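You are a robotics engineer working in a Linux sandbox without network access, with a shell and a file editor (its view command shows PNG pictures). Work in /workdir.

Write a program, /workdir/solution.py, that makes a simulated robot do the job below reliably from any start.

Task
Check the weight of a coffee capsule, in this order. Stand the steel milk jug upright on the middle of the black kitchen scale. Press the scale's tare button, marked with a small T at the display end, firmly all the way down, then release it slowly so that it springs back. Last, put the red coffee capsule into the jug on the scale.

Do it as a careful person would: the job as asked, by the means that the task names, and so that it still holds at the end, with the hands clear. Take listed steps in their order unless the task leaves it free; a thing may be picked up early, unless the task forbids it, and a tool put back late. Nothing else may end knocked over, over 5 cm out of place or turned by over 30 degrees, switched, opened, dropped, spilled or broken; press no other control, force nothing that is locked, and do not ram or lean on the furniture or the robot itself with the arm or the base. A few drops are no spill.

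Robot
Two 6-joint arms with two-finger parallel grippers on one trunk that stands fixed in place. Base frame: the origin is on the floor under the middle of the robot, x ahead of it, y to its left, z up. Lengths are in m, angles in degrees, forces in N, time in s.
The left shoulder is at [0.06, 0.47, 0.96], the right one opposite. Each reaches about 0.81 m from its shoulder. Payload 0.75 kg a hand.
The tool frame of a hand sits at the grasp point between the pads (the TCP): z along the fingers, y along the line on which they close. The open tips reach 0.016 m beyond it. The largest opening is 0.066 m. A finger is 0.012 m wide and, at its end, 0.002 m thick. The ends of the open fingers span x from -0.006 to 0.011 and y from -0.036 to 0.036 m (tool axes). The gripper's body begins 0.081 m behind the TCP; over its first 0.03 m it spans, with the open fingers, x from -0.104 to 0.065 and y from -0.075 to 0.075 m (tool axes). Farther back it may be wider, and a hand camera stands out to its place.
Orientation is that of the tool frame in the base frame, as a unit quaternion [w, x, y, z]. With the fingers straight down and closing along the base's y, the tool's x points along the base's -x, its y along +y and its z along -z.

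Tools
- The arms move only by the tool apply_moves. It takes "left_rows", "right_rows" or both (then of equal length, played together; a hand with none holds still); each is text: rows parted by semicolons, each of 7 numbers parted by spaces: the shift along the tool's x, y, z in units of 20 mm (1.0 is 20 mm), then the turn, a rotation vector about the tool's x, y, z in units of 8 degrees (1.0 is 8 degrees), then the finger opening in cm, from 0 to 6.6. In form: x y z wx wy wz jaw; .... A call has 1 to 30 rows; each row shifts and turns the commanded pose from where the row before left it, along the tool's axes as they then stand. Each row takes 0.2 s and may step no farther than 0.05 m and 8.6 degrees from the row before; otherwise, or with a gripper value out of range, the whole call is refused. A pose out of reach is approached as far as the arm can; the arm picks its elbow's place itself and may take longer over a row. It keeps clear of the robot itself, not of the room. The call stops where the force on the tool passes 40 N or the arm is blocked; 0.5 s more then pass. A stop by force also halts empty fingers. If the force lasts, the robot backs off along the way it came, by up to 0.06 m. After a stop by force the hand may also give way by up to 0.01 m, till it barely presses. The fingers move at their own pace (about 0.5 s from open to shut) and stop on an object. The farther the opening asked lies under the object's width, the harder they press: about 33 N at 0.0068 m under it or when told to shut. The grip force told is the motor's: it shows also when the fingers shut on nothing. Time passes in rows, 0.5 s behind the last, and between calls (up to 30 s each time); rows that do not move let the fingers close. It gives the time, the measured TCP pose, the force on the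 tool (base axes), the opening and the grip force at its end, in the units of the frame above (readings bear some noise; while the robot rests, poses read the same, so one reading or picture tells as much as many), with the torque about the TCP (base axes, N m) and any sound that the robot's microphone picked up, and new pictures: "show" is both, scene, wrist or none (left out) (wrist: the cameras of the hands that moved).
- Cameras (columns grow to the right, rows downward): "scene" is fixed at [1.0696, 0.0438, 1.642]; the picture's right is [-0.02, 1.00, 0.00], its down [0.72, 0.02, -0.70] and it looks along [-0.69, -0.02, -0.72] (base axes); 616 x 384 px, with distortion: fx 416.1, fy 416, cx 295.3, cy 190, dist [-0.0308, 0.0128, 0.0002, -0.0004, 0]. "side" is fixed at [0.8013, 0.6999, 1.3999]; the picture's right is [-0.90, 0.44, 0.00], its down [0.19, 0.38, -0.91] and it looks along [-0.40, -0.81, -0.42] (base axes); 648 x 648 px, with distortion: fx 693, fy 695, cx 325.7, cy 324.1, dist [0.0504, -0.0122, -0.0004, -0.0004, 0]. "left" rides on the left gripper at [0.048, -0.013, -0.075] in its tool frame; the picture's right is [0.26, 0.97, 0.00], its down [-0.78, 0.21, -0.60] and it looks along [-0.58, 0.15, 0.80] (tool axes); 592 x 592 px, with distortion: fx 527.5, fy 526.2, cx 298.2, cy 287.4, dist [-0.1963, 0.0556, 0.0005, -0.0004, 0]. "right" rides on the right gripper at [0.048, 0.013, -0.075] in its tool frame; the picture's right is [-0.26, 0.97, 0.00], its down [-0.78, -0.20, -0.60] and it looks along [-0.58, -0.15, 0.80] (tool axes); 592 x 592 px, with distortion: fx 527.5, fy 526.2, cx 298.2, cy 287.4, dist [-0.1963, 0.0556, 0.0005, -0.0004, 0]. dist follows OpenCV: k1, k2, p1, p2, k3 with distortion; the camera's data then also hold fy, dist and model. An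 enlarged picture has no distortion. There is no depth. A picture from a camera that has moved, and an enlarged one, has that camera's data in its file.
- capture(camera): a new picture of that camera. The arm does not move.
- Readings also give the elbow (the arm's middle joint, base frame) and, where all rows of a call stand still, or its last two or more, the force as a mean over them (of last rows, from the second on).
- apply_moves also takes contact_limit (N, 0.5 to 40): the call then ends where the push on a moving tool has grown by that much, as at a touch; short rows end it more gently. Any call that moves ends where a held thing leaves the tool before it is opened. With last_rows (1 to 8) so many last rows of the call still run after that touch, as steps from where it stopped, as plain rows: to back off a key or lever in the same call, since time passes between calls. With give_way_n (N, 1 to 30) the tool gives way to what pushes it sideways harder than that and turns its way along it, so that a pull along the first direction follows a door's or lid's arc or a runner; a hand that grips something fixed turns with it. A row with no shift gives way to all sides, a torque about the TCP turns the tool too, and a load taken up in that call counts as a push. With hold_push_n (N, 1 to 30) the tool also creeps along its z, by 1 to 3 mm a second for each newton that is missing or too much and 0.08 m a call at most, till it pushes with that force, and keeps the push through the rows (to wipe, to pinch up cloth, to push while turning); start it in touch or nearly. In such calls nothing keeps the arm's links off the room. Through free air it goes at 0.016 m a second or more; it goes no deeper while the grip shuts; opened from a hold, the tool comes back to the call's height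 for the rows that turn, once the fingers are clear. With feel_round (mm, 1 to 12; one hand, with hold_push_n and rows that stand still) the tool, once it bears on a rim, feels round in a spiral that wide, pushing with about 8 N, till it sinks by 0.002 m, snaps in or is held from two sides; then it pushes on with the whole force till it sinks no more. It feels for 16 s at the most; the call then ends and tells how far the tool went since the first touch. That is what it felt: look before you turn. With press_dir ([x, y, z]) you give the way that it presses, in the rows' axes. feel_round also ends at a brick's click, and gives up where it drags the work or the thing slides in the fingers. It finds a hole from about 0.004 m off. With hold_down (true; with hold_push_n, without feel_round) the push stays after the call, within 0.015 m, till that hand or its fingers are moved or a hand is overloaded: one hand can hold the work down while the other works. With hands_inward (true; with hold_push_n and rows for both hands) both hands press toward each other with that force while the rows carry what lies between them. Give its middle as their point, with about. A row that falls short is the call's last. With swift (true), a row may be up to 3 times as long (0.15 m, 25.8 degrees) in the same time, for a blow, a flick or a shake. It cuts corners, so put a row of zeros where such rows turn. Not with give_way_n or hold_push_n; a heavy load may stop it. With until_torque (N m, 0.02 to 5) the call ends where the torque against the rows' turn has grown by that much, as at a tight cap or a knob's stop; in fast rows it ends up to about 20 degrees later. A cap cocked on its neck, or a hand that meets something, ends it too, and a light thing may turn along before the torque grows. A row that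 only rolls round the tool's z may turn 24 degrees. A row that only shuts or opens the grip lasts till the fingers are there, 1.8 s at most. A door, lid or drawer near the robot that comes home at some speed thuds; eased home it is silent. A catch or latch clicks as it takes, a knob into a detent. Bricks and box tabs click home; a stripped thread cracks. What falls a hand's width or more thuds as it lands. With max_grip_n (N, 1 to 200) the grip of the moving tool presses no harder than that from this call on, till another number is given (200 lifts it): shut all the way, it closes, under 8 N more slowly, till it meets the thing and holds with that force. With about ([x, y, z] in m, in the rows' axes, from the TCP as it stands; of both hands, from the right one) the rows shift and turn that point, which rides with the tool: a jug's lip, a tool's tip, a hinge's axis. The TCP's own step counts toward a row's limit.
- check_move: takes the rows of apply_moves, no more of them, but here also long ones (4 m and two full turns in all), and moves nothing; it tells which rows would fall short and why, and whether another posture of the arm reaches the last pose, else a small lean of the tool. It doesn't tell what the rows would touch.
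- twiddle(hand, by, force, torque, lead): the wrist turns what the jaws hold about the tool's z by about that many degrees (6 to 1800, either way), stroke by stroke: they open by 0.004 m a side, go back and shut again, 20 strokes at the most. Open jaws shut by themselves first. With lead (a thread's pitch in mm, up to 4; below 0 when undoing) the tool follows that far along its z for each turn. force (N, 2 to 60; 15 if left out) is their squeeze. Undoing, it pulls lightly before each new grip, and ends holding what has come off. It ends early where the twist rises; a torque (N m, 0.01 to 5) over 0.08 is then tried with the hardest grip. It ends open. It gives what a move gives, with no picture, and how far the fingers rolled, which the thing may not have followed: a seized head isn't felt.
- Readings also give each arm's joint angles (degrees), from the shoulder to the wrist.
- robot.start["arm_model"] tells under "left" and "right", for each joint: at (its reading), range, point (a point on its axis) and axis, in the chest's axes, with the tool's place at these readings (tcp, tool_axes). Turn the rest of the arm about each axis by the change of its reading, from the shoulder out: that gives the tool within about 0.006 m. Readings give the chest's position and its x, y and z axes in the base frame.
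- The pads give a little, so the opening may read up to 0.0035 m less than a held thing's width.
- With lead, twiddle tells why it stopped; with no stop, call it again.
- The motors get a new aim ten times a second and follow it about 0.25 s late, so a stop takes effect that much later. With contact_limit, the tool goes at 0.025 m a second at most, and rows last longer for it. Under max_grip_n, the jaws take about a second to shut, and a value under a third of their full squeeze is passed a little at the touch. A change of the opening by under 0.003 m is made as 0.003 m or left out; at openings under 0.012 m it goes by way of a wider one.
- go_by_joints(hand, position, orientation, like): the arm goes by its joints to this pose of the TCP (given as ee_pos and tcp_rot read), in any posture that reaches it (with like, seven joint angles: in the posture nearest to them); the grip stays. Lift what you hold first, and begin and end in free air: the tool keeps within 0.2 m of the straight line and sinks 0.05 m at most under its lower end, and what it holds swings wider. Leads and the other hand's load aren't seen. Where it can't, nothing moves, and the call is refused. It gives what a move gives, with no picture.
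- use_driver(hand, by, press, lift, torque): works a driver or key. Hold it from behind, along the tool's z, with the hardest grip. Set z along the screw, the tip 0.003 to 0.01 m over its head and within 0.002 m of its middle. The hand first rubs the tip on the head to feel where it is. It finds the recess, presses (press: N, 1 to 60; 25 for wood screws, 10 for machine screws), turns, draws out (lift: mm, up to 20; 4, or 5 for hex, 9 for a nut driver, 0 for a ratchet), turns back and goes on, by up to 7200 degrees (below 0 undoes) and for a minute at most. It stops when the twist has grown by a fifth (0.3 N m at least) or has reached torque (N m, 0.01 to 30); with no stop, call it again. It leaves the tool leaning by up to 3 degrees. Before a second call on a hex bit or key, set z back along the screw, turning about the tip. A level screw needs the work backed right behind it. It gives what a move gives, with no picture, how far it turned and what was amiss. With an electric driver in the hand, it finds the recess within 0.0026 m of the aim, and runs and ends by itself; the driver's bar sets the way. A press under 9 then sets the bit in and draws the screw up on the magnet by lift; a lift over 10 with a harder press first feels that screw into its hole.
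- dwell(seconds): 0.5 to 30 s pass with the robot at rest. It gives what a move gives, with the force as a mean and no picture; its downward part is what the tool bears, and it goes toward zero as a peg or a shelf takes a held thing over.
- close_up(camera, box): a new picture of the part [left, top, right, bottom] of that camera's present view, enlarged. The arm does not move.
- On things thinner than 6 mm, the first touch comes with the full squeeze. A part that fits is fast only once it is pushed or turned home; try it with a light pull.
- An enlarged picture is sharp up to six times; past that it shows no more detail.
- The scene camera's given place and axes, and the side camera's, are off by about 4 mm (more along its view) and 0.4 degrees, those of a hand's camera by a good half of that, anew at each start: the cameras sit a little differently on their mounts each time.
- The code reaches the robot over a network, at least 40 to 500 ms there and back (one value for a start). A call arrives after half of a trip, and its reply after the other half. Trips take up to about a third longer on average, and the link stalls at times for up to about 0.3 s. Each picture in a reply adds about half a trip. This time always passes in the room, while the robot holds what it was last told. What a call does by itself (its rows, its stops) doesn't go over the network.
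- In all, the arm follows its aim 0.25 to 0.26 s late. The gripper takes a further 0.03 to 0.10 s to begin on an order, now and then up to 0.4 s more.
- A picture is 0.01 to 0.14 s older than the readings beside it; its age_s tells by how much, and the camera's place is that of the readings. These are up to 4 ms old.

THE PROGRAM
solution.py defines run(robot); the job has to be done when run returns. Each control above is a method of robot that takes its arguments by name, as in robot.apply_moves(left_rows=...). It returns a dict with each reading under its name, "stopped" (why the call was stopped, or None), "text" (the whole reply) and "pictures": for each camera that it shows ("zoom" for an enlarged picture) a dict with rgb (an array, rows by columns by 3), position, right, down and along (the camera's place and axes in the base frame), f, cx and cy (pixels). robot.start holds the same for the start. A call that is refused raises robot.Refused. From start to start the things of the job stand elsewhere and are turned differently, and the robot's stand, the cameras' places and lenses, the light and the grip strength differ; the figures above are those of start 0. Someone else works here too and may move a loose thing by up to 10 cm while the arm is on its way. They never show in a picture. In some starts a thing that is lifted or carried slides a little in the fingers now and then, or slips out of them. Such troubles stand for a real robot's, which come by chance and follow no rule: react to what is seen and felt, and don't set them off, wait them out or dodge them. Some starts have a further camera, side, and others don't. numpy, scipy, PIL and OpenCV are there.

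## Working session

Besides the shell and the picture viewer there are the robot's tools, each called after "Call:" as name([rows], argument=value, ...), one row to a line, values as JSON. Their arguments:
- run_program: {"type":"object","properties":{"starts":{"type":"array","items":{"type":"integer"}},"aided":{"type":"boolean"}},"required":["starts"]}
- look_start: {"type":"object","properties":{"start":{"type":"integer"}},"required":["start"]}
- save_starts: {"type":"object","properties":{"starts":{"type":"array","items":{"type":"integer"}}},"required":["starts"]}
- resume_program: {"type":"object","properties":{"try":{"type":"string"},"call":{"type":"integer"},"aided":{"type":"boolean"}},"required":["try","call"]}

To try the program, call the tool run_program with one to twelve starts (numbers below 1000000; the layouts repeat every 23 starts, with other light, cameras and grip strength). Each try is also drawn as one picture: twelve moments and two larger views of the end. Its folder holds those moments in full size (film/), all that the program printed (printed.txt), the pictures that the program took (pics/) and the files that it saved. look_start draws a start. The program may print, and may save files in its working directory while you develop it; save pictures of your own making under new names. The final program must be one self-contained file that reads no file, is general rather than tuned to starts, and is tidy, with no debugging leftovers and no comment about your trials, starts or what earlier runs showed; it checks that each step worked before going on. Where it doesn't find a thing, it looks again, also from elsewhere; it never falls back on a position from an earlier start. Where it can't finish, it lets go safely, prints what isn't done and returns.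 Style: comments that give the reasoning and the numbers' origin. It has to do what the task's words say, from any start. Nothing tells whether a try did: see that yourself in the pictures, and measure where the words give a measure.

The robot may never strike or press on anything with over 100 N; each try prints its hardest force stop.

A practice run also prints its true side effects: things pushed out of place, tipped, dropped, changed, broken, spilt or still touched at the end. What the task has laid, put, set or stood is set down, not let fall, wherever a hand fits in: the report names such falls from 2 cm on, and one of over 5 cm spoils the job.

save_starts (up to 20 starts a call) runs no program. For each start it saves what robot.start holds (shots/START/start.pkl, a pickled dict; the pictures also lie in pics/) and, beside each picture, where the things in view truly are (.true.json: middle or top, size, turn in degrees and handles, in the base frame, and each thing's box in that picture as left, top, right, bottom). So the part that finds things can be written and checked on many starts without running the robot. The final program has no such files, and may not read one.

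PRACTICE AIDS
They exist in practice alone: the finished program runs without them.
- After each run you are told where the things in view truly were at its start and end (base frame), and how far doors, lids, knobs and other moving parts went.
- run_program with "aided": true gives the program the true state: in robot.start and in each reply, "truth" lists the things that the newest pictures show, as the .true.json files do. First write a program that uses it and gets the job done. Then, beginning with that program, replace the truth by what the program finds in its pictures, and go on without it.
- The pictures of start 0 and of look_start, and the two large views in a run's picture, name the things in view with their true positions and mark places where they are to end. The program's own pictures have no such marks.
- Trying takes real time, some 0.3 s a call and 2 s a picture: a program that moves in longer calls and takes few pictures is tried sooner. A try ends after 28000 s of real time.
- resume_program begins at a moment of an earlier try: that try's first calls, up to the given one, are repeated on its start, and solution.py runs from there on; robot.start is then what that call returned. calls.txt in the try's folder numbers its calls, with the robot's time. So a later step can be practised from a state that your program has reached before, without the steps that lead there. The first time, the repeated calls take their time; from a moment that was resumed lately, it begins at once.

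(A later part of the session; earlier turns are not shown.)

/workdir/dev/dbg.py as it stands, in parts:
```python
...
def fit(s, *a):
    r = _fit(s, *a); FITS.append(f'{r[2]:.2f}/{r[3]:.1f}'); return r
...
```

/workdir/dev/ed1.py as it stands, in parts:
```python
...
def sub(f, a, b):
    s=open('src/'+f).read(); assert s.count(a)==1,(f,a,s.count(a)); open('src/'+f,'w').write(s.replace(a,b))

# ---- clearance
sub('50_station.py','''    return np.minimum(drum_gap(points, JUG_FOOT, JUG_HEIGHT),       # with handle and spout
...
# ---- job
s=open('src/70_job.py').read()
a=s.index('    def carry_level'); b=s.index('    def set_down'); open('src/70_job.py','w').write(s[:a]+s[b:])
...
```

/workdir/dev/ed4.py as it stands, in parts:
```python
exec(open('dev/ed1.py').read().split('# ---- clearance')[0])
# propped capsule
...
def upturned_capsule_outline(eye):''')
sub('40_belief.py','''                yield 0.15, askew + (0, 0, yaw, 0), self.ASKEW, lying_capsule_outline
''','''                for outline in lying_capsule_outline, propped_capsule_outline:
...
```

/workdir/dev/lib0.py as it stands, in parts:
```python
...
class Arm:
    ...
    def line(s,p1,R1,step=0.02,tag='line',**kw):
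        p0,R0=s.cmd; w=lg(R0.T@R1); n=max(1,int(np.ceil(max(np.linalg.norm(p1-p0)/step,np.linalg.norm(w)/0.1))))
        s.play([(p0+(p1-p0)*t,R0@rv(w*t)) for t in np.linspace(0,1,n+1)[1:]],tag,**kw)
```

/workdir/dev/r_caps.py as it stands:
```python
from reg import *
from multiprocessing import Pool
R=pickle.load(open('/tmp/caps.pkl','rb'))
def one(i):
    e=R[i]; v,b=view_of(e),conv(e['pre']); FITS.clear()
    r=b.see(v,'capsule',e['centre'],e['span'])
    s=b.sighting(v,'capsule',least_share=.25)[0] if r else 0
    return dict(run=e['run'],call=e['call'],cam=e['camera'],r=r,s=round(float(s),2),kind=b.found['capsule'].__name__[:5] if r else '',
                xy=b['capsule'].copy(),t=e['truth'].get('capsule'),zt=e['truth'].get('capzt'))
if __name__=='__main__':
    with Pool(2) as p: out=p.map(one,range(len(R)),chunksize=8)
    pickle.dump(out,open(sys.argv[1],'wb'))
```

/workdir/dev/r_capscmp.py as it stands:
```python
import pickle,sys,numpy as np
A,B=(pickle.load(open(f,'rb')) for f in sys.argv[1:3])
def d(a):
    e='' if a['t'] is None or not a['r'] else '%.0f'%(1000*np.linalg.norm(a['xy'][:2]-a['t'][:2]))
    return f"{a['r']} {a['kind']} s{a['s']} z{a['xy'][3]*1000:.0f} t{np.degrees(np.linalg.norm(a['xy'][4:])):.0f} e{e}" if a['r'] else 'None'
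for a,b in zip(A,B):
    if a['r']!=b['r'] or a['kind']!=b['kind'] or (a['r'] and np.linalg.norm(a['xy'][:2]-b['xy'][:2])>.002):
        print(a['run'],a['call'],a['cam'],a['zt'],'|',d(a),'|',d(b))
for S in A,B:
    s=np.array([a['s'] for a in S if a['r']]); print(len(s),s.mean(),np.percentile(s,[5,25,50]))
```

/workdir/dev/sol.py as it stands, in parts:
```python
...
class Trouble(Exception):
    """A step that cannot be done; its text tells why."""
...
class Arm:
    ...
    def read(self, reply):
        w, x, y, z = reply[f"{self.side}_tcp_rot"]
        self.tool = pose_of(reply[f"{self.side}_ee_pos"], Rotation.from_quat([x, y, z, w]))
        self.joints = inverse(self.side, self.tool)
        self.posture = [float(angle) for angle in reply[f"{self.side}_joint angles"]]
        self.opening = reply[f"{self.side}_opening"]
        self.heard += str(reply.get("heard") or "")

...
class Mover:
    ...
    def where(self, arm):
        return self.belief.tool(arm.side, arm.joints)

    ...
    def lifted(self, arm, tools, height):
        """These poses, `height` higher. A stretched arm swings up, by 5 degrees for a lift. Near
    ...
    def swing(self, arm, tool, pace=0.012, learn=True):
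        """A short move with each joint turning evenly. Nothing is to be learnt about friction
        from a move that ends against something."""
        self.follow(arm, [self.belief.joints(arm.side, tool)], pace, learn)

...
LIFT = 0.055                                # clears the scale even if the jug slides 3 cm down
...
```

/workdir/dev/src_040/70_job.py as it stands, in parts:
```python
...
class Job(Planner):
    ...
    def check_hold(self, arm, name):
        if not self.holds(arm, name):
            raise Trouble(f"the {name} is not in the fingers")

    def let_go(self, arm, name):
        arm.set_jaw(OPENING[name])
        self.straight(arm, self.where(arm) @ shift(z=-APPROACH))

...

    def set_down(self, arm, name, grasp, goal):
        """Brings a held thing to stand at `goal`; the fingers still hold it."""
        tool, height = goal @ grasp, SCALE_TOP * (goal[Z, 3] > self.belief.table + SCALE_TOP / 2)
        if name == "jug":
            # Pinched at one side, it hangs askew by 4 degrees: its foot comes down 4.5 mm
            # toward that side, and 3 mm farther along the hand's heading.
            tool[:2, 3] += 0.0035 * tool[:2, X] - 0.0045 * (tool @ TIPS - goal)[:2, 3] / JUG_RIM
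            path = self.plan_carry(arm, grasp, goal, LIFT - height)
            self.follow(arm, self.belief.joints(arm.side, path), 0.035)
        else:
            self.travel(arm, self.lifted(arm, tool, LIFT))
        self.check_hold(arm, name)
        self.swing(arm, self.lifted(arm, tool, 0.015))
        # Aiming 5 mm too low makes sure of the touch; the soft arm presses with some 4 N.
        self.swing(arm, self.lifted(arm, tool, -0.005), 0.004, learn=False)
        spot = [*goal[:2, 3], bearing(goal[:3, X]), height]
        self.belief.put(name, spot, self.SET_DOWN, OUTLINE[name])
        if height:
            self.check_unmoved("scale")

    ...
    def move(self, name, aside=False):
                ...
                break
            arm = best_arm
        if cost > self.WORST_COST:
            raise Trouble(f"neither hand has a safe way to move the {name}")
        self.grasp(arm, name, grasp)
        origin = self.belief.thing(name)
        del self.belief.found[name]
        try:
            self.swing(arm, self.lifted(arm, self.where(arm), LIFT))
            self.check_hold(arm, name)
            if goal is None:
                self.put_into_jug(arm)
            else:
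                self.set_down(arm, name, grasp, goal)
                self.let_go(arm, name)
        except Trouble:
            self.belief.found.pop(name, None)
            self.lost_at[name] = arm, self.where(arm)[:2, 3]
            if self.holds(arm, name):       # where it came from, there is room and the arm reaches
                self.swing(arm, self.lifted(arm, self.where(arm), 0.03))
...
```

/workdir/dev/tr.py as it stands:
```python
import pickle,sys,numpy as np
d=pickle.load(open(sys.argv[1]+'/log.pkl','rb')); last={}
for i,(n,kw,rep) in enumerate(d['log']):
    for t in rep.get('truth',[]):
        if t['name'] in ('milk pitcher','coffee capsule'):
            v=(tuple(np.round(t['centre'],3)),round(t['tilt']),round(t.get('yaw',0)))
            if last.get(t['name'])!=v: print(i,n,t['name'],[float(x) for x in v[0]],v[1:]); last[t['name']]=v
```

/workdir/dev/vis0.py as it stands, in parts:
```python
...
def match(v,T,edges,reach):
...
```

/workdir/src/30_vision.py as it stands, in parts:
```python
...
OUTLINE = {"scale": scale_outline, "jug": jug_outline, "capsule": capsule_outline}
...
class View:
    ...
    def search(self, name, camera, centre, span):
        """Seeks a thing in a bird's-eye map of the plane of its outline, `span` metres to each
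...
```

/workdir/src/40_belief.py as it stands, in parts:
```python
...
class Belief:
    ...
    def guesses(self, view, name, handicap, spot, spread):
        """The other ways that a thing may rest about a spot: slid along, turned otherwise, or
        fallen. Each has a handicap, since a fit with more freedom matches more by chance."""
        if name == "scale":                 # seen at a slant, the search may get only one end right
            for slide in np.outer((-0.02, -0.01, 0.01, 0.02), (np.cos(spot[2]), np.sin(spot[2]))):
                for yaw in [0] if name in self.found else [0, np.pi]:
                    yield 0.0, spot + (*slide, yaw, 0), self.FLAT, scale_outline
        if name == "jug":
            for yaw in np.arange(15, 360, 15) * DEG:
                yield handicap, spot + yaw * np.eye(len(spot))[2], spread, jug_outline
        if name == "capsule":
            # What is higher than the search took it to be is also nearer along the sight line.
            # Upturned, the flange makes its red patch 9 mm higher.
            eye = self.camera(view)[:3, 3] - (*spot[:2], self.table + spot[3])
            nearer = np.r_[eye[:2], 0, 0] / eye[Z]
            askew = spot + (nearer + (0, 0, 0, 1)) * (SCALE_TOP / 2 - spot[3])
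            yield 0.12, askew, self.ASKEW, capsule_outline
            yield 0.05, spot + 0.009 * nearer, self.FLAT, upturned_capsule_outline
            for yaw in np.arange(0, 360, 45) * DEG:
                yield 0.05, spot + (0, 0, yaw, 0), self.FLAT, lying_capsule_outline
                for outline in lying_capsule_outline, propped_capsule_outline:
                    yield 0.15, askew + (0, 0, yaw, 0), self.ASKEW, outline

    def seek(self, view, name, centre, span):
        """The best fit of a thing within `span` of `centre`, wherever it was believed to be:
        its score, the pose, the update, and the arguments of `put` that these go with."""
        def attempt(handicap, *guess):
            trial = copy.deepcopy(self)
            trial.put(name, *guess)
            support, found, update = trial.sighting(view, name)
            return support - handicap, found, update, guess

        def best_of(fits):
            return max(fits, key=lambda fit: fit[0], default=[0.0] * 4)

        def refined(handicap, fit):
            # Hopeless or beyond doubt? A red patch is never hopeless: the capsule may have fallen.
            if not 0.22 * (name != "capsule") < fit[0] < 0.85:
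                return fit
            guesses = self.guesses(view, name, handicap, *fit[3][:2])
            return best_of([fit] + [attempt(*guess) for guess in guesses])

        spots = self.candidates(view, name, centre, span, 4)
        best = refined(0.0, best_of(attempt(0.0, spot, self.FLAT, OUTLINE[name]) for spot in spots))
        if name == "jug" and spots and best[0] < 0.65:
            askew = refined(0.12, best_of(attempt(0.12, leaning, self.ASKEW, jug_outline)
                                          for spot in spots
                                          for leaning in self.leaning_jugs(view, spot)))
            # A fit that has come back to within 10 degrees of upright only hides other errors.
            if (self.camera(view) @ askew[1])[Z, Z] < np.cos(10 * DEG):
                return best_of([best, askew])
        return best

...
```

```bash
cd /workdir; cat > /tmp/e.py <<'E'
exec(open('dev/ed1.py').read().split('# ---- clearance')[0])
sub('40_belief.py','''            # What is higher than the search took it to be is also nearer along the sight line.
            # Upturned, the flange makes its red patch 9 mm higher.
''','''            # What is higher than the search took it to be is also nearer along the sight line.
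            # The flange draws the red patch's middle about 1 cm down, or up if it has fallen.
''')
sub('40_belief.py','''            yield 0.05, spot + 0.009 * nearer, self.FLAT, upturned_capsule_outline
''','''            yield 0.0, spot - 0.01 * nearer, self.FLAT, capsule_outline
            fallen = spot + 0.01 * nearer
            yield 0.05, fallen, self.FLAT, upturned_capsule_outline
''')
sub('40_belief.py','yield 0.05, spot + (0, 0, yaw, 0), self.FLAT, lying','yield 0.05, fallen + (0, 0, yaw, 0), self.FLAT, lying')
sub('40_belief.py','''            # Hopeless or beyond doubt? A red patch is never hopeless: the capsule may have fallen.
            if not 0.22 * (name != "capsule") < fit[0] < 0.85:
''','''            if fit[0] > 0.85 or fit[0] < 0.22 and name != "capsule":    # sure, or hopeless
''')
sub('40_belief.py','''        best = refined(0.0, best_of(attempt(0.0, spot, self.FLAT, OUTLINE[name]) for spot in spots))
        if name == "jug" and spots and best[0] < 0.65:
''','''        if not spots:
            return best_of([])
        fits = [attempt(0.0, spot, self.FLAT, OUTLINE[name]) for spot in spots]
        # A fallen capsule fits badly everywhere, so then the reddest spot is the one to work on.
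        fallen = name == "capsule" and best_of(fits)[0] < 0.55
        best = refined(0.0, fits[0] if fallen else best_of(fits))
        if name == "jug" and best[0] < 0.65:
''')
E
python3 /tmp/e.py; dev/build.sh dev/dbg.py; export OMP_NUM_THREADS=1 PYTHONPATH=$PYTHONPATH:dev; time timeout 400 python3 dev/r_caps.py /tmp/c6.pkl; python3 dev/r_capscmp.py /tmp/c5.pkl /tmp/c6.pkl
```

```text
026_start125 87 left (0.913, 180) | None | moved uptur s0.9 z0 t0 e5
026_start125 96 side (0.913, 180) | None | moved uptur s0.78 z0 t0 e4
031_start225 55 left (0.913, 0) | None | moved capsu s0.97 z0 t0 e2
037_start238 96 right (0.914, 107) | moved lying s0.98 z0 t0 e13 | moved lying s0.77 z0 t0 e17
037_start250 82 side (0.931, 0) | moved capsu s0.78 z18 t0 e2 | moved capsu s0.81 z18 t0 e5
040_start275 102 left (0.914, 107) | None | moved lying s0.94 z0 t0 e5
406 0.9322167487684729 [0.73 0.91 0.98]
410 0.9311219512195121 [0.73 0.91 0.98]
real	1m24.997s
user	2m38.175s
sys	0m8.671s
```

```bash
cd /workdir; grep -n "" runs/040_start272/calls.txt | sed -n 128,140p | cut -c1-150; cat dev/resume.py; python3 dev/tr.py runs/040_start273 | tail -8; python3 dev/tr.py runs/040_start262 | tail -8; cut -c1-200 runs/040_start262/debug.txt | head -40
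```

```text
128:128 178.8 s capture
129:129 181.9 s apply_moves
130:130 182.0 s capture
131:131 186.4 s apply_moves
132:132 186.5 s capture
133:133 186.7 s capture
134:134 189.1 s apply_moves
135:135 189.2 s capture
136:136 192.6 s apply_moves
137:137 192.6 s capture
138:138 194.5 s apply_moves
139:139 194.6 s capture
140:140 195.8 s apply_moves


# ================= development only: begin in the middle of an earlier try
_run_resumed = run
def run(robot):
    class Wrapped:
        def __getattr__(s, n): return getattr(robot, n)
    w = Wrapped(); start = dict(robot.dwell(seconds=0.5)); pics = {}
    for cam in 'scene', 'side', 'left', 'right':
        try:
            rep = robot.capture(camera=cam); pics[cam] = rep['pictures'][cam]
            if cam == 'scene' and 'truth' in rep: start['truth'] = rep['truth']
        except Exception: pass
    start['pictures'] = pics; w.start = start
    _run_resumed(w)
59 apply_moves coffee capsule [0.471, 0.059, 0.913] (0, -159)
60 apply_moves coffee capsule [0.477, 0.054, 0.967] (6, -159)
61 apply_moves coffee capsule [0.477, 0.053, 1.063] (16, -158)
62 apply_moves coffee capsule [0.649, 0.038, 0.913] (0, -158)
93 apply_moves coffee capsule [0.65, 0.039, 0.914] (1, -157)
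94 apply_moves coffee capsule [0.653, 0.037, 0.966] (4, -157)
95 apply_moves coffee capsule [0.652, 0.04, 1.069] (13, -156)
96 apply_moves coffee capsule [0.729, 0.046, 0.913] (0, 80)
0 start milk pitcher [0.311, -0.12, 0.945] (0, 6)
0 start coffee capsule [0.312, -0.021, 0.913] (0, 47)
20 apply_moves milk pitcher [0.313, -0.12, 0.946] (1, 10)
21 apply_moves milk pitcher [0.319, -0.107, 0.957] (16, 17)
22 apply_moves milk pitcher [0.334, -0.01, 0.937] (92, -15)
22 apply_moves coffee capsule [0.269, 0.019, 0.913] (0, 57)
23 go_by_joints milk pitcher [0.334, -0.01, 0.937] (92, -14)
 #4 SEE scene scale moved 0.98/0.9 0.42/1.0 0.36/0.9 ..4 max 0.98/0.9 scale z0 tilt0 chg [471.9  68.1   0. ] err [  2.9 -11.9   0. ]  table 899.8
 #6 SEE scene jug moved 0.95/1.0 0.23/1.0 0.07/1.0 ..4 max 0.95/1.0 jug_o z0 tilt0 chg [ 296.2 -135.2    4.8] err [  2.6 -13.4  -1.2] (0.945, 0) table 898.8
 #8 SEE scene capsule moved 1.00/1.0 0.17/1.0 capsu z0 tilt0 chg [315.2 -32.1  -4.1] err [  3.2 -11.1  -4.1] (0.913, 0) table 898.9
PLAN #10 jug c1.3 left lean35 bend41 roll-43 gap 49 -> [491.3  70.4 916.9] yaw 0
  #11 t16 left to [ 351.  154. 1113.] miss [ 1.4 -0.6  1.8] bend 47 open 66.0 F [-10.3, 12.8, -10.9]
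SEE_FINGERS #12 left True [ 1.5 -0.4  0.5]
 #12 SEE left scale there 0.74/0.9 0.73/0.9 0.30/0.9 ..9 max 0.74/0.9  chg [-3.3  1.1  0.1] err [ 1.  -8.6  0.2]  table 898.7
  #13 t20 left to [ 252.  -60. 1063.] miss [-1.7  0.6  2.5] bend 45 open 66.0 F [-6.0, 16.7, -6.9]
 #14 SEE left jug there 0.74/1.0  chg [ 1.4  7.  -0.1] err [ 1.  -5.  -1.2] (0.945, 0) table 898.2
PLAN #14 jug c0.7 left lean30 bend38 roll-42 gap 48 -> [489.3  76.4 916.2] yaw 0
  #15 t22 left to [ 296.  -88. 1017.] miss [-1.1 -0.3  1.8] bend 39 open 66.0 F [-7.4, 24.3, -6.8]
 #16 SEE left jug there 0.74/0.6  chg [-2.   1.7 -0. ] err [-1.  -3.3 -1.3] (0.945, 0) table 897.3
  #18 t25 left to [ 315. -102.  973.] miss [1.4 0.1 1.9] bend 38 open 36.0 F [-9.4, 25.3, -4.4]
  #19 t26 left to [ 315. -102.  973.] miss [-0.5 -1.1 -1.9] bend 39 open 36.0 F [10.6, -30.9, 5.3]
GRASP #20 jug opening 3.6
  #21 t29 left to [ 314. -104. 1027.] miss [-2.   0.3 -3.6] bend 39 open 5.2 F [0.0, -0.4, -7.8]
PLAN_CARRY #21 n16 aside -24..0 capsule gap 30 bend 30
  STOP 22 stopped in row 1 (left hand): the held thing left the tool; the commanded pose is now the measured one
  #23 t31 left to [ 517.   98. 1031.] miss [-205.4 -201.1   -3. ] bend 38 open 0.0 F [-4.4, 12.9, -9.3]
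TROUBLE the left arm stopped in row 1 (left hand): the held thing left the tool; the commanded pose is now the measured one
  #24 t32 left to [ 310. -100. 1066.] miss [-0.3 -1.1  0.8] bend 38 open 0.0 F [-0.6, 1.2, -8.4]
  #25 t37 left to [ 303.  468. 1151.] miss [-2.8 -0.6  2.6] bend 78 open 0.0 F [11.4, -1.0, 8.7]
 #27 SEE scene jug None 0.19/1.0 0.17/1.0 0.18/1.0 ..100 max 0.33/1.0  chg [0. 0. 0.] err [ -24.5 -119.4   18.7] (0.937, 92) table 897.3
 #28 SEE scene jug None 0.20/1.0 0.18/1.0 0.18/1.0 ..123 max 0.36/1.0  chg [0. 0. 0.] err [ -24.5 -119.4   18.7] (0.937, 92) table 897.3
 #29 SEE scene jug None 0.17/1.0 0.22/1.0 0.29/1.0 ..146 max 0.36/1.0  chg [0. 0. 0.] err [ -24.5 -119.4   18.7] (0.937, 92) table 897.3
 #30 SEE scene jug None 0.15/1.0 0.18/1.0 0.16/1.0 ..100 max 0.34/1.0  chg [0. 0. 0.] err [ -24.5 -119.4   18.7] (0.937, 92) table 897.3
 #31 SEE scene jug None 0.16/1.0 0.15/1.0 0.24/1.0 ..123 max 0.34/1.0  chg [0. 0. 0.] err [ -24.5 -119.4   18.7] (0.937, 92) table 897.3
 #33 SEE side jug None 0.24/1.0 0.14/1.0 0.19/1.0 ..123 max 0.45/1.0  chg [0. 0. 0.] err [ -24.5 -119.4   18.7] (0.937, 92) table 897.3
 #34 SEE side jug None 0.15/1.0 0.14/1.0 0.12/1.0 ..100 max 0.49/1.0  chg [0. 0. 0.] err [ -24.5 -119.4   18.7] (0.937, 92) table 897.3
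 #35 SEE side jug None 0.14/1.0 0.17/1.0 0.14/1.0 ..100 max 0.49/1.0  chg [0. 0. 0.] err [ -24.5 -119.4   18.7] (0.937, 92) table 897.3
 #36 SEE side jug None 0.22/1.0 0.11/1.0 0.09/1.0 ..123 max 0.38/1.0  chg [0. 0. 0.] err [ -24.5 -119.4   18.7] (0.937, 92) table 897.3
 #37 SEE side jug None 0.28/1.0 0.12/1.0 0.09/1.0 ..123 max 0.43/1.0  chg [0. 0. 0.] err [ -24.5 -119.4   18.7] (0.937, 92) table 897.3
  #38 t87 left to [ 214.   36. 1125.] miss [ 2.  -2.6 -1.4] bend 42 open 0.0 F [-5.9, 19.3, -13.4]
 #40 SEE left jug None 0.14/1.0 0.23/1.0 0.12/1.0 ..123 max 0.29/0.6  chg [0. 0. 0.] err [ -24.5 -119.4   18.7] (0.937, 92) table 897.3
  #41 t97 left to [ 322.  101. 1125.] miss [ 0.4 -0.7 -1. ] bend 45 open 66.0 F [13.5, -20.2, 13.4]
 #42 SEE left jug None 0.19/1.0 0.18/0.9 0.11/0.8 ..146 max 0.39/0.7  chg [0. 0. 0.] err [ -24.5 -119.4   18.7] (0.937, 92) table 897.3
  #43 t106 left to [ 273.  210. 1148.] miss [-0.2  1.5  1.3] bend 60 open 66.0 F [8.1, -10.6, 8.0]
 #44 SEE left jug None 0.22/1.0 0.24/1.0 0.25/1.0 ..146 max 0.35/1.0  chg [0. 0. 0.] err [ -24.5 -119.4   18.7] (0.937, 92) table 897.3
  #45 t117 left to [ 510.  316. 1111.] miss [-0.4 -0.3  0.2] bend 39 open 66.0 F [-22.7, 5.0, -13.2]
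 #46 SEE left jug None 0.12/1.0 0.24/1.0 0.21/1.0 ..123 max 0.45/0.9  chg [0. 0. 0.] err [ -24.5 -119.4   18.7] (0.937, 92) table 897.3
```

```bash
cd /workdir; cat > dev/lifts.py <<'E'
import glob,re,os,pickle,numpy as np
rows=[]
for d in sorted(glob.glob('runs/0[2-4]*')):
    if os.path.basename(d)<'026' or not os.path.exists(d+'/log.pkl'): continue
    L=open(d+'/debug.txt').read().split('\n'); log=None
    for i,l in enumerate(L):
        m=re.match(r'GRASP #(\d+) jug opening ([\d.]+)',l)
        if not m: continue
        n=re.search(r'#(\d+) .* open ([\d.]+)',L[i+1])
        if not n or 'STOP' in L[i+1]: rows.append((d[5:],m[1],float(m[2]),None,None,'stop in lift')); continue
        log=log or pickle.load(open(d+'/log.pkl','rb'))['log']
        t=[t for t in log[int(n[1])][2].get('truth',[]) if t['name']=='milk pitcher']
        t0=[t for t in log[int(m[1])][2].get('truth',[]) if t['name']=='milk pitcher']
        after=' '.join(x.strip()[:40] for x in L[i+2:i+8] if 'STOP' in x)
        rows.append((d[5:],m[1],float(m[2]),float(n[2]),(round(1000*(t[0]['centre'][2]-t0[0]['centre'][2])),t[0]['tilt']) if t and t0 else None,after))
ok=[r for r in rows if r[3] is not None]
ch=np.array([r[3]-r[2] for r in ok]); print(len(rows),len(ok),np.percentile(ch,[1,5,25,50,75,95,99]))
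for r in ok:
    if abs(r[3]-r[2])>.5 or r[4] and (r[4][0]<42 or r[4][1]>9) or 'row 1 ' in r[5]: print(r)
E
timeout 500 python3 dev/lifts.py
```

```text
146 142 [-3.6   -1.985 -0.4   -0.2    0.     0.     0.   ]
('026_start127', '29', 6.1, 6.1, (41, 6), '')
('026_start129', '20', 4.7, 4.3, (41, 4), '')
('026_start130', '38', 5.8, 4.5, (47, 13), '')
('027_start132', '18', 4.4, 4.0, (50, 10), '')
('027_start136', '20', 6.3, 5.9, (40, 7), '')
('027_start137', '20', 4.4, 3.9, (36, 5), '')
('027_start137', '44', 5.3, 5.1, (38, 11), '')
('027_start138', '19', 5.4, 4.8, (44, 7), '')
('028_start140', '48', 7.7, 7.0, (53, 9), '')
('028_start146', '48', 5.6, 4.7, (35, 10), '')
('028_start149', '29', 3.0, 3.0, (58, 10), '')
('028_start149', '49', 3.8, 3.8, (40, 6), '')
('028_start150', '38', 6.5, 4.9, (50, 11), '')
('030_start219', '17', 3.6, 0.0, (5, 17), 'STOP 19 stopped in row 1 (right hand): t')
('030_start219', '54', 6.7, 6.5, (39, 5), 'STOP 56 stopped in row 11 (left hand): t')
('030_start219', '73', 6.0, 6.0, (40, 6), '')
('030_start225', '38', 3.6, 3.2, (55, 12), '')
('030_start229', '20', 4.4, 4.2, (40, 4), '')
('031_start219', '37', 5.8, 4.8, (41, 9), '')
('031_start232', '29', 2.4, 2.4, (58, 10), '')
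('031_start232', '49', 8.4, 6.4, (52, 9), '')
('031_start234', '19', 3.2, 2.9, (44, 10), '')
('032_start237', '37', 5.0, 4.6, (40, 6), '')
('032_start238', '19', 6.2, 3.9, (40, 15), '')
('032_start239', '28', 2.8, 2.8, (63, 10), '')
('032_start240', '29', 3.2, 2.1, (22, 17), '')
('032_start241', '20', 4.3, 4.2, (38, 5), '')
('032_start242', '36', 6.0, 4.6, (43, 11), '')
('037_start238', '20', 5.6, 3.9, (42, 11), '')
('037_start238', '125', 5.6, 3.9, (43, 11), '')
('037_start244', '20', 7.2, 6.6, (53, 6), '')
('037_start245', '131', 6.0, 2.1, (32, 17), 'STOP 133 stopped in row 14 (left hand): ')
('038_start253', '19', 5.0, 3.9, (53, 9), '')
('038_start255', '29', 6.6, 3.7, (49, 17), '')
('038_start256', '37', 2.7, 2.7, (62, 10), '')
('038_start260', '28', 2.6, 2.6, (63, 12), '')
('039_start255', '17', 2.9, 2.5, (62, 10), '')
('039_start255', '38', 5.0, 3.9, (53, 12), 'STOP 40 stopped in row 9 (left hand): th')
('039_start261', '19', 5.5, 3.9, (45, 12), '')
('039_start262', '28', 2.4, 2.4, (69, 11), 'STOP 30 stopped in row 12 (right hand): ')
('039_start265', '37', 5.9, 3.9, (44, 15), 'STOP 39 stopped in row 6 (left hand): th')
('039_start265', '57', 6.8, 3.2, (45, 20), '')
('039_start265', '82', 6.6, 4.2, (39, 18), '')
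('039_start268', '49', 5.6, 4.0, (41, 12), '')
('039_start278', '28', 7.0, 5.7, (55, 11), '')
('040_start262', '20', 3.6, 5.2, (11, 16), 'STOP 22 stopped in row 1 (left hand): th')
```

```bash
cd /workdir; cat dev/slips2.py | head -50; timeout 500 python3 dev/slips2.py 2>&1 | grep -i caps | cut -c1-200 | tail -50
```

```text
import pickle,glob,sys
from sol import *
np.set_printoptions(linewidth=200,suppress=True,precision=0)
def tool(r,side):
    w,x,y,z=r[side+'_tcp_rot']; return pose_of(r[side+'_ee_pos'],Rotation.from_quat([x,y,z,w]))
J=[];C=[];n=0
for f in sorted(sum([glob.glob(f'runs/{p}_*/log.pkl') for p in sys.argv[1:]],[])):
    try: d=pickle.load(open(f,'rb')); L=d['log']
    except Exception: continue
    n+=1
    def tr(i,name,step):
        while 0<=i<len(L):
            for t in L[i][2].get('truth',[]):
                if t['name']==name: return t
            i+=step
    for i,(nm,kw,r) in enumerate(L):
        if nm!='apply_moves' or i==0: continue
        side='left' if 'left_rows' in kw else 'right'
        p=next(L[k][2] for k in range(i-1,-1,-1) if side+'_opening' in L[k][2])
        jaw=float(kw[side+'_rows'].split()[-1])
        if jaw==0 and 'max_grip_n' not in kw and p[side+'_opening']>.0012 and r[side+'_opening']<.001:
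            cap=p[side+'_opening']>.015; name='coffee capsule' if cap else 'milk pitcher'
            a,b=tr(i-1,name,-1),tr(i+2,name,1)
            if a is None or b is None: continue
            T0,T1=tool(p,side),tool(r,side); h=bearing(-T0[:3,0]+T0[:3,2]); R=turn(Z,-h)[:3,:3]
            mv=R@(T1-T0)[:3,3]*1000; dv=R@(np.array(b['centre'])-a['centre'])*1000
            # where the thing sat against the fingertips
            rel=R@(np.array(a['centre'])-(T0@TIPS)[:3,3])*1000
            (C if cap else J).append(f"{f[5:-8]:14s} #{i:3d} lean {np.arccos(-T0[2,2])/DEG:3.0f} open {p[side+'_opening']*1000:4.1f} z {a['centre'][2]:.3f} tilt {a['tilt']:3d} | hand moved {mv} thing {dv} tilt {b['tilt']}")
print(n,'runs'); print('\n'.join(J)); print(); print('\n'.join(C))
```

```bash
cd /workdir; export OMP_NUM_THREADS=1 PYTHONPATH=$PYTHONPATH:dev; timeout 560 python3 dev/slips2.py 022 023 024 025 026 027 028 030 031 032 037 038 039 040 2>&1 | cut -c1-170 | awk 'NR==1{print} /^$/{f=1} f'
```

```text
152 runs

022_start48    #134 lean  33 open 26.7 z 0.964 tilt   4 | hand moved [-11.   4.  96.] thing [  9.  12. -51.] tilt 0
022_start59    # 63 lean  30 open 26.7 z 0.961 tilt   4 | hand moved [-11.  -3. 104.] thing [  7.  -7. -48.] tilt 0
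025_start117   #101 lean  49 open 24.4 z 0.913 tilt   0 | hand moved [-0. -4. 47.] thing [-3. -1.  0.] tilt 0
025_start117   #142 lean  48 open 26.4 z 0.914 tilt   0 | hand moved [-1.  0. 45.] thing [-7. -1. -1.] tilt 0
026_start125   # 73 lean  56 open 27.6 z 1.057 tilt  12 | hand moved [16. 45. 16.] thing [  -8.  -25. -144.] tilt 180
032_start237   # 80 lean  20 open 26.4 z 0.970 tilt   6 | hand moved [-10.   9. 102.] thing [ 21.  34. -57.] tilt 0
032_start237   #102 lean  25 open 26.7 z 0.968 tilt   5 | hand moved [-1.  2. 25.] thing [ -0.   2. -45.] tilt 58
038_start251   # 82 lean  61 open 25.7 z 1.075 tilt  13 | hand moved [-56. 198.  -2.] thing [ -62.  215. -139.] tilt 107
039_start268   # 91 lean  51 open 26.6 z 0.914 tilt   0 | hand moved [ 4.  1. 58.] thing [44. 42. -1.] tilt 0
039_start278   # 90 lean  26 open 22.8 z 1.051 tilt  14 | hand moved [112. 180.   7.] thing [ 116.   73. -120.] tilt 0
040_start272   # 85 lean  32 open 26.2 z 0.966 tilt   5 | hand moved [-1.  0. 83.] thing [ 29. -88. -53.] tilt 180
040_start273   # 62 lean  32 open 25.6 z 1.063 tilt  16 | hand moved [-88. 154.  -9.] thing [ 101.  140. -150.] tilt 0
040_start273   # 96 lean  63 open 24.5 z 1.069 tilt  13 | hand moved [-77. 114. -10.] thing [  69.   35. -156.] tilt 0
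040_start275   # 88 lean  23 open 27.3 z 0.965 tilt   5 | hand moved [23. 25.  5.] thing [ 23.  11. -51.] tilt 107
```

```bash
cd /workdir; cat > /tmp/e.py <<'E'
exec(open('dev/ed1.py').read().split('# ---- clearance')[0])
sub('70_job.py','''    def set_down(self, arm, name, grasp, goal):
''','''    def lift(self, arm, name):
        width, low = arm.opening, self.where(arm)
        self.swing(arm, self.lifted(arm, low, LIFT))
        self.check_hold(arm, name)
        # As the jug settles in the grip, the opening shrinks. If it grows, the jug has slid down
        # to its rim and drags on the worktop, where any move to the side would tip it over.
        if name == "jug" and arm.opening > width + 0.001:
            self.swing(arm, self.lifted(arm, low, 0.015), learn=False)
            self.let_go(arm, name)
            raise Trouble("the jug has slid down in the fingers")

    def set_down(self, arm, name, grasp, goal):
''')
sub('70_job.py','''            self.swing(arm, self.lifted(arm, self.where(arm), LIFT))
            self.check_hold(arm, name)
            if goal is None:
''','''            self.lift(arm, name)
            if goal is None:
''')
E
python3 /tmp/e.py; dev/build.sh dev/dbg.py
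```

```text
(no output)
```

Call:
run_program(starts=[262,272,125,237], aided=true)

```text
start 262: the program ran to its end; ended at 1457 s after 384 calls; force stops 0; side effects: milk pitcher tipped; picture: runs/041_start262/film.png
truly, at the start (base frame, m): milk pitcher middle [0.311, -0.12, 0.945], turned 6.0 degrees; kitchen scale pan top [0.487, 0.08, 0.918], turned -90.0 degrees; kitchen scale tare button middle [0.383, 0.025, 0.919], slid to -0.0 (shut 0.0, open 0.002); coffee capsule middle [0.312, -0.021, 0.913], turned 47.0 degrees; saucer middle [0.479, -0.22, 0.91], turned -90.0 degrees; kitchen scale middle [0.469, 0.08, 0.909], turned -90.0 degrees
truly, at the end (base frame, m): milk pitcher middle [0.498, -0.081, 0.93], turned 68.0 degrees; kitchen scale pan top [0.487, 0.08, 0.918], turned -90.0 degrees; kitchen scale tare button middle [0.383, 0.025, 0.919], slid to -0.0 (shut 0.0, open 0.002); coffee capsule middle [0.312, -0.021, 0.913], turned 47.0 degrees; saucer middle [0.479, -0.22, 0.91], turned -90.0 degrees; teaspoon middle [0.62, -0.38, 0.907], turned -6.0 degrees
truly, parts that move: kitchen scale tare button slides from 0 (shut) to 2 (open) mm: -0 at the start, -0 to -0 on the way, -0 at the end
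Trouble: the left arm stopped in row 10 (left hand): the held thing left the tool; the commanded pose is now the measured one.
Trouble: the jug is nowhere to be seen.
Trouble: the jug is nowhere to be seen.
Trouble: the jug is nowhere to be seen.
Trouble: the jug is nowhere to be seen.
Trouble: the hand's camera does not find the jug where it was thought to be.
Trouble: the hand's camera does not find the jug where it was thought to be.
Trouble: the hand's camera does not find the jug where it was thought to be.
Trouble: the hand's camera does not find the jug where it was thought to be.
Trouble: the hand's camera does not find the jug where it was thought to be.
Trouble: the hand's camera does not find the jug where it was thought to be.
Not done: the jug is not on the middle of the scale; the scale is not tared; the capsule is not in the jug.

start 272: the program ran to its end; ended at 118 s after 80 calls; force stops 0; side effects: none; picture: runs/041_start272/film.png
truly, at the start (base frame, m): milk pitcher middle [0.382, 0.063, 0.945], turned 136.0 degrees; kitchen scale pan top [0.504, 0.334, 0.918], turned -45.0 degrees; kitchen scale tare button middle [0.47, 0.222, 0.919], slid to -0.0 (shut 0.0, open 0.002); coffee capsule middle [0.613, 0.213, 0.913], turned 85.0 degrees; kitchen scale middle [0.491, 0.322, 0.909], turned -45.0 degrees
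truly, at the end (base frame, m): milk pitcher middle [0.495, 0.345, 0.963], turned 135.0 degrees; kitchen scale pan top [0.504, 0.334, 0.918], turned -45.0 degrees; kitchen scale tare button middle [0.469, 0.222, 0.919], slid to -0.0 (shut 0.0, open 0.002); coffee capsule middle [0.514, 0.332, 0.935], turned 88.0 degrees; kitchen scale middle [0.491, 0.322, 0.909], turned -45.0 degrees
truly, parts that move: kitchen scale tare button slides from 0 (shut) to 2 (open) mm: -0 at the start, -0 to 2 on the way, -0 at the end
Done.

start 125: the program ran to its end; ended at 140 s after 78 calls; force stops 0; side effects: none; picture: runs/041_start125/film.png
truly, at the start (base frame, m): milk pitcher middle [0.361, 0.011, 0.945], turned 167.0 degrees; kitchen scale pan top [0.562, 0.18, 0.918], turned -90.0 degrees; kitchen scale tare button middle [0.458, 0.125, 0.919], slid to -0.0 (shut 0.0, open 0.002); coffee capsule middle [0.58, 0.056, 0.913], turned -58.0 degrees; kitchen scale middle [0.544, 0.18, 0.909], turned -90.0 degrees
truly, at the end (base frame, m): milk pitcher middle [0.551, 0.192, 0.963], turned 134.0 degrees; kitchen scale tare button middle [0.458, 0.125, 0.919], slid to -0.0 (shut 0.0, open 0.002)
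truly, parts that move: kitchen scale tare button slides from 0 (shut) to 2 (open) mm: -0 at the start, -0 to 2 on the way, -0 at the end
Done.

start 237: the program ran to its end; ended at 128 s after 77 calls; force stops 0; side effects: none; picture: runs/041_start237/film.png
truly, at the start (base frame, m): milk pitcher middle [0.362, -0.122, 0.945], turned 136.0 degrees; kitchen scale pan top [0.628, 0.117, 0.918], turned -90.0 degrees; kitchen scale tare button middle [0.524, 0.062, 0.919], slid to -0.0 (shut 0.0, open 0.002); coffee capsule middle [0.45, 0.063, 0.913], turned 159.0 degrees; teaspoon middle [0.62, -0.38, 0.907], turned -6.0 degrees; kitchen scale middle [0.61, 0.117, 0.909], turned -90.0 degrees
truly, at the end (base frame, m): milk pitcher middle [0.621, 0.127, 0.963], turned 150.0 degrees; kitchen scale pan top [0.628, 0.117, 0.918], turned -90.0 degrees; kitchen scale tare button middle [0.524, 0.062, 0.919], slid to -0.0 (shut 0.0, open 0.002); teaspoon middle [0.62, -0.38, 0.907], turned -6.0 degrees
truly, parts that move: kitchen scale tare button slides from 0 (shut) to 2 (open) mm: -0 at the start, -0 to 2 on the way, -0 at the end
Done.
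```

```bash
cd /workdir; python3 dev/tr.py runs/041_start262 | tail -8; cut -c1-200 runs/041_start262/debug.txt | sed -n 4,22p;  export OMP_NUM_THREADS=1 PYTHONPATH=$PYTHONPATH:dev; timeout 560 python3 dev/slips2.py 026 027 028 030 031 032 037 038 039 040 041 2>&1 | cut -c1-170 | awk '/^$/{exit} 1'
```

```text
0 start milk pitcher [0.311, -0.12, 0.945] (0, 6)
0 start coffee capsule [0.312, -0.021, 0.913] (0, 47)
20 apply_moves milk pitcher [0.312, -0.118, 0.946] (2, 5)
21 apply_moves milk pitcher [0.312, -0.12, 0.999] (6, 5)
22 apply_moves milk pitcher [0.498, -0.081, 0.93] (91, 68)
PLAN #10 jug c1.3 left lean35 bend41 roll-43 gap 49 -> [491.4  70.4 917. ] yaw 0
  #11 t14 left to [ 351.  154. 1113.] miss [1.4 0.8 2.1] bend 47 open 66.0 F [-11.6, 13.6, -12.3]
SEE_FINGERS #12 left True [ 1.5 -0.4  0.5]
 #12 SEE left scale there 0.74/0.9 0.74/0.9 0.30/0.9 ..9 max 0.74/0.9  chg [-3.5  1.1  0.1] err [ 0.9 -8.5  0.2]  table 898.5
  #13 t18 left to [ 252.  -60. 1063.] miss [-1.7  0.5  1.6] bend 45 open 66.0 F [-7.3, 20.5, -9.4]
 #14 SEE left jug there 0.78/1.0  chg [ 1.7  6.8 -0. ] err [ 1.1 -5.  -1.2] (0.945, 0) table 897.9
PLAN #14 jug c0.7 left lean30 bend38 roll-43 gap 48 -> [489.4  76.3 915.9] yaw 0
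  #15 t20 left to [ 296.  -88. 1017.] miss [-1.5 -1.6  2.4] bend 38 open 66.0 F [-7.5, 24.4, -7.0]
 #16 SEE left jug there 0.71/0.6  chg [-2.1  1.7 -0.1] err [-1.  -3.3 -1.3] (0.945, 0) table 897.1
  #18 t23 left to [ 315. -102.  973.] miss [ 0.4 -0.8  2. ] bend 39 open 36.0 F [-7.3, 19.3, -2.4]
  #19 t24 left to [ 315. -102.  973.] miss [-0.5  0.8 -1.9] bend 39 open 36.0 F [3.0, -6.3, 5.6]
GRASP #20 jug opening 4.4
  #21 t28 left to [ 314. -100. 1024.] miss [-1.2  0.  -4.7] bend 38 open 4.4 F [-0.7, 2.2, -10.8]
PLAN_CARRY #21 n16 aside -24..0 capsule gap 27 bend 33
  STOP 22 stopped in row 10 (left hand): the held thing left the tool; the commanded pose is now the measured one
  #23 t32 left to [ 516.   98. 1031.] miss [ -84.3 -114.2    1.7] bend 47 open 0.0 F [6.4, -10.0, 1.6]
TROUBLE the left arm stopped in row 10 (left hand): the held thing left the tool; the commanded pose is now the measured one
  #24 t33 left to [ 431.  -14. 1070.] miss [-1.2  0.8  1.8] bend 46 open 0.0 F [2.9, -6.5, -2.0]
  #25 t38 left to [ 302.  468. 1151.] miss [-2.5 -0.4  1.4] bend 78 open 0.0 F [10.5, -1.1, 9.5]
108 runs
026_start132   # 48 lean  37 open  5.2 z 0.989 tilt   6 | hand moved [-94. 106.  12.] thing [-41.  29. -40.] tilt 23
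028_start132   # 20 lean  34 open  4.0 z 0.999 tilt   9 | hand moved [101.   1.   2.] thing [ 92.  62. -54.] tilt 0
030_start218   #101 lean  55 open 11.6 z 0.963 tilt   0 | hand moved [-6. -1. 39.] thing [0. 0. 0.] tilt 0
030_start219   # 18 lean  15 open  3.6 z 0.947 tilt   3 | hand moved [ 3.  5. 58.] thing [-8. 39. -2.] tilt 0
030_start219   # 56 lean  48 open  6.5 z 0.985 tilt   5 | hand moved [ 49. 150.  16.] thing [ 81.  62. -40.] tilt 0
030_start225   # 21 lean  29 open  4.0 z 0.997 tilt   5 | hand moved [-142.  109.    7.] thing [-130.   74.  -48.] tilt 18
032_start237   # 20 lean  41 open  5.0 z 0.946 tilt   1 | hand moved [-8.  3. 46.] thing [ 3.  6. -1.] tilt 0
037_start245   #133 lean  52 open  2.1 z 0.978 tilt  17 | hand moved [171. 125.  -4.] thing [146. 103. -15.] tilt 0
037_start247   # 19 lean  27 open  4.5 z 0.946 tilt   1 | hand moved [-5.  2. 54.] thing [ 3. 17. -1.] tilt 0
039_start255   # 40 lean  54 open  3.9 z 1.000 tilt  12 | hand moved [-10.  97.  -4.] thing [-31.  -8. -55.] tilt 0
039_start262   # 30 lean  11 open  2.4 z 1.015 tilt  11 | hand moved [ -29. -136.   -1.] thing [ 13.   1. -85.] tilt 91
039_start265   # 39 lean  50 open  3.9 z 0.990 tilt  15 | hand moved [ 2. 46.  5.] thing [ -5. -90. -45.] tilt 0
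040_start262   # 22 lean  35 open  5.2 z 0.957 tilt  16 | hand moved [ 0. -1.  3.] thing [-43.  88. -20.] tilt 92
041_start262   # 22 lean  34 open  4.4 z 0.999 tilt   6 | hand moved [ 52. 137.  13.] thing [132. 137. -69.] tilt 91
```

View /workdir/runs/041_start262/film.png

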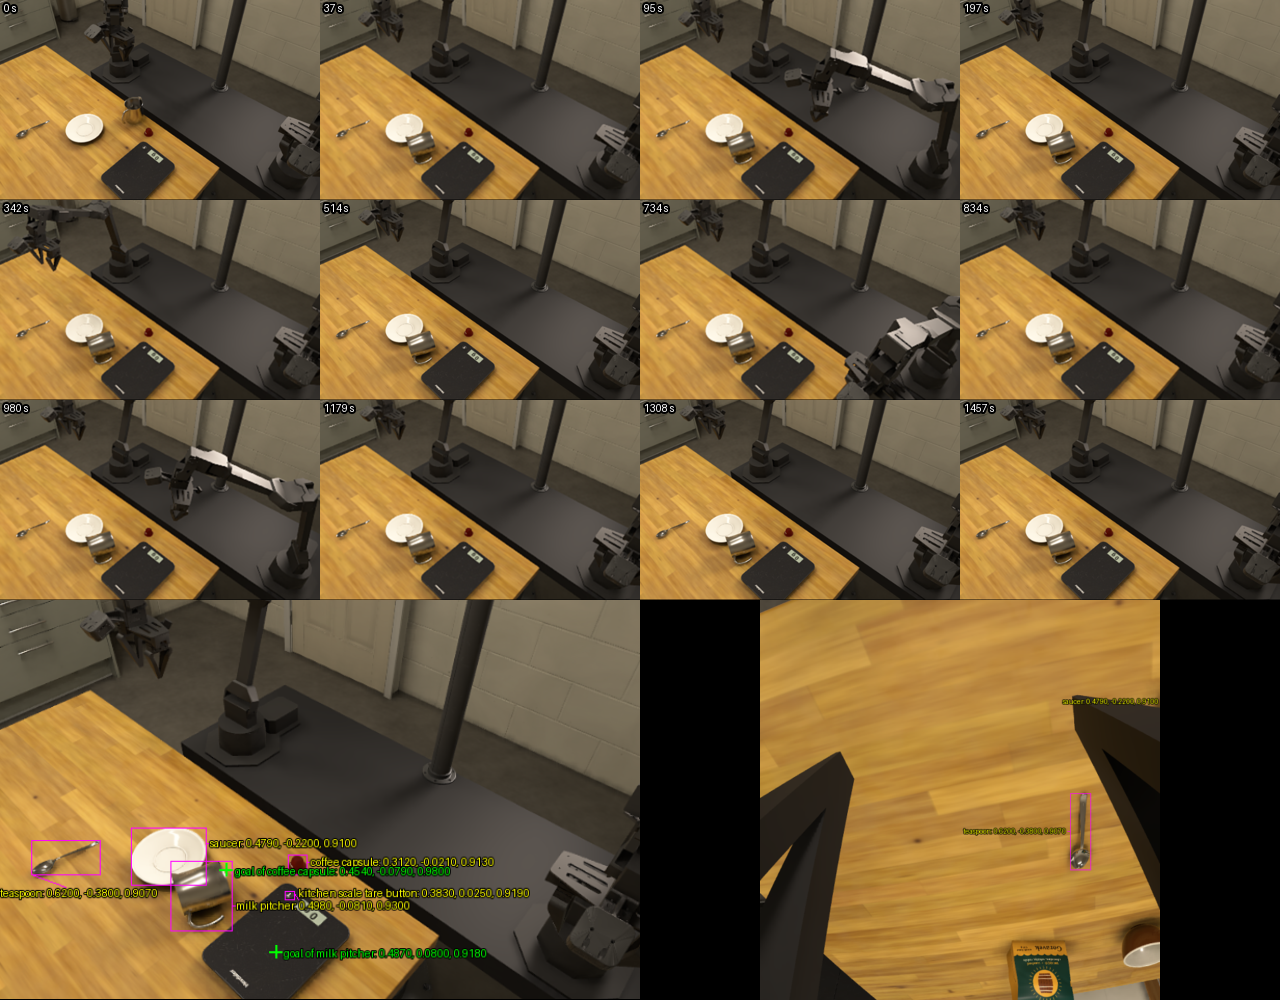

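```bash
cd /workdir; cat > solution.py <<'E'
import numpy as np
from scipy.spatial.transform import Rotation
def run(robot):
    def show(r):
        print(r.get('stopped'), r['left_opening'], r['left_ft_force'], [(t['centre'],t['tilt']) for t in r.get('truth',[]) if t['name']=='milk pitcher'])
    w,x,y,z=robot.start['left_tcp_rot']; R=Rotation.from_quat([x,y,z,w]); show(robot.start)
    d=R.inv().apply([0,0,-0.012])/0.02
    show(robot.apply_moves(left_rows=';'.join(['%.3f %.3f %.3f 0 0 0 0'%tuple(d)]*4),show='scene'))
    show(robot.apply_moves(left_rows='0 0 0 0 0 0 3.6',show='scene'))
    show(robot.apply_moves(left_rows=';'.join(['0 0 -0.6 0 0 0 3.6']*4),show='scene'))
E
```

```text
(no output)
```

Call:
resume_program(try="040_start262", call=21, aided=true)

```text
start 262: the program ran to its end; ended at 33 s after 3 calls; force stops 0; side effects: milk pitcher tipped; picture: runs/042_start262/film.png
truly, at the start (base frame, m): milk pitcher middle [0.311, -0.12, 0.945], turned 6.0 degrees; kitchen scale pan top [0.487, 0.08, 0.918], turned -90.0 degrees; kitchen scale tare button middle [0.383, 0.025, 0.919], slid to -0.0 (shut 0.0, open 0.002); coffee capsule middle [0.312, -0.021, 0.913], turned 47.0 degrees; saucer middle [0.479, -0.22, 0.91], turned -90.0 degrees; kitchen scale middle [0.469, 0.08, 0.909], turned -90.0 degrees
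truly, at the end (base frame, m): milk pitcher middle [0.334, -0.01, 0.937], turned -14.0 degrees; kitchen scale pan top [0.487, 0.08, 0.918], turned -90.0 degrees; kitchen scale tare button middle [0.383, 0.025, 0.919], slid to -0.0 (shut 0.0, open 0.002); coffee capsule middle [0.269, 0.019, 0.913], turned 57.0 degrees; kitchen scale middle [0.469, 0.08, 0.909], turned -90.0 degrees; saucer middle [0.479, -0.22, 0.91], turned -90.0 degrees; teaspoon middle [0.62, -0.38, 0.907], turned -6.0 degrees
truly, parts that move: kitchen scale tare button slides from 0 (shut) to 2 (open) mm: -0 at the start, -0 to -0 on the way, -0 at the end
None 0.0052 [-0.7, -1.5, -7.9] [([0.319, -0.107, 0.957], 16)]
stopped in row 1 (left hand): the held thing left the tool; the commanded pose is now the measured one 0.0 [-2.1, 7.7, -3.7] [([0.334, -0.01, 0.937], 92)]
None 0.036 [4.3, -10.6, 3.7] [([0.334, -0.01, 0.937], 92)]
None 0.036 [9.0, -25.0, 7.1] [([0.334, -0.01, 0.937], 92)]
```

```bash
cd /workdir; cp dev/src_040/70_job.py src/70_job.py; dev/build.sh dev/dbg.py dev/resume.py; diff -r dev/src_040 src | grep -c '^[<>]'
```

```text
36
```

Call:
resume_program(try="040_start272", call=91, aided=true)

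```text
start 272: the program ran to its end; ended at 238 s after 67 calls; force stops 0; side effects: none; picture: runs/043_start272/film.png
truly, at the start (base frame, m): milk pitcher middle [0.382, 0.063, 0.945], turned 136.0 degrees; kitchen scale pan top [0.504, 0.334, 0.918], turned -45.0 degrees; kitchen scale tare button middle [0.47, 0.222, 0.919], slid to -0.0 (shut 0.0, open 0.002); coffee capsule middle [0.613, 0.213, 0.913], turned 85.0 degrees; kitchen scale middle [0.491, 0.322, 0.909], turned -45.0 degrees
truly, at the end (base frame, m): milk pitcher middle [0.494, 0.346, 0.963], turned 134.0 degrees; kitchen scale pan top [0.504, 0.334, 0.918], turned -45.0 degrees; kitchen scale tare button middle [0.469, 0.222, 0.919], slid to -0.0 (shut 0.0, open 0.002); coffee capsule middle [0.499, 0.347, 0.936], turned 163.0 degrees; kitchen scale middle [0.491, 0.322, 0.909], turned -45.0 degrees
truly, parts that move: kitchen scale tare button slides from 0 (shut) to 2 (open) mm: -0 at the start, -0 to 2 on the way, -0 at the end
Done.
```

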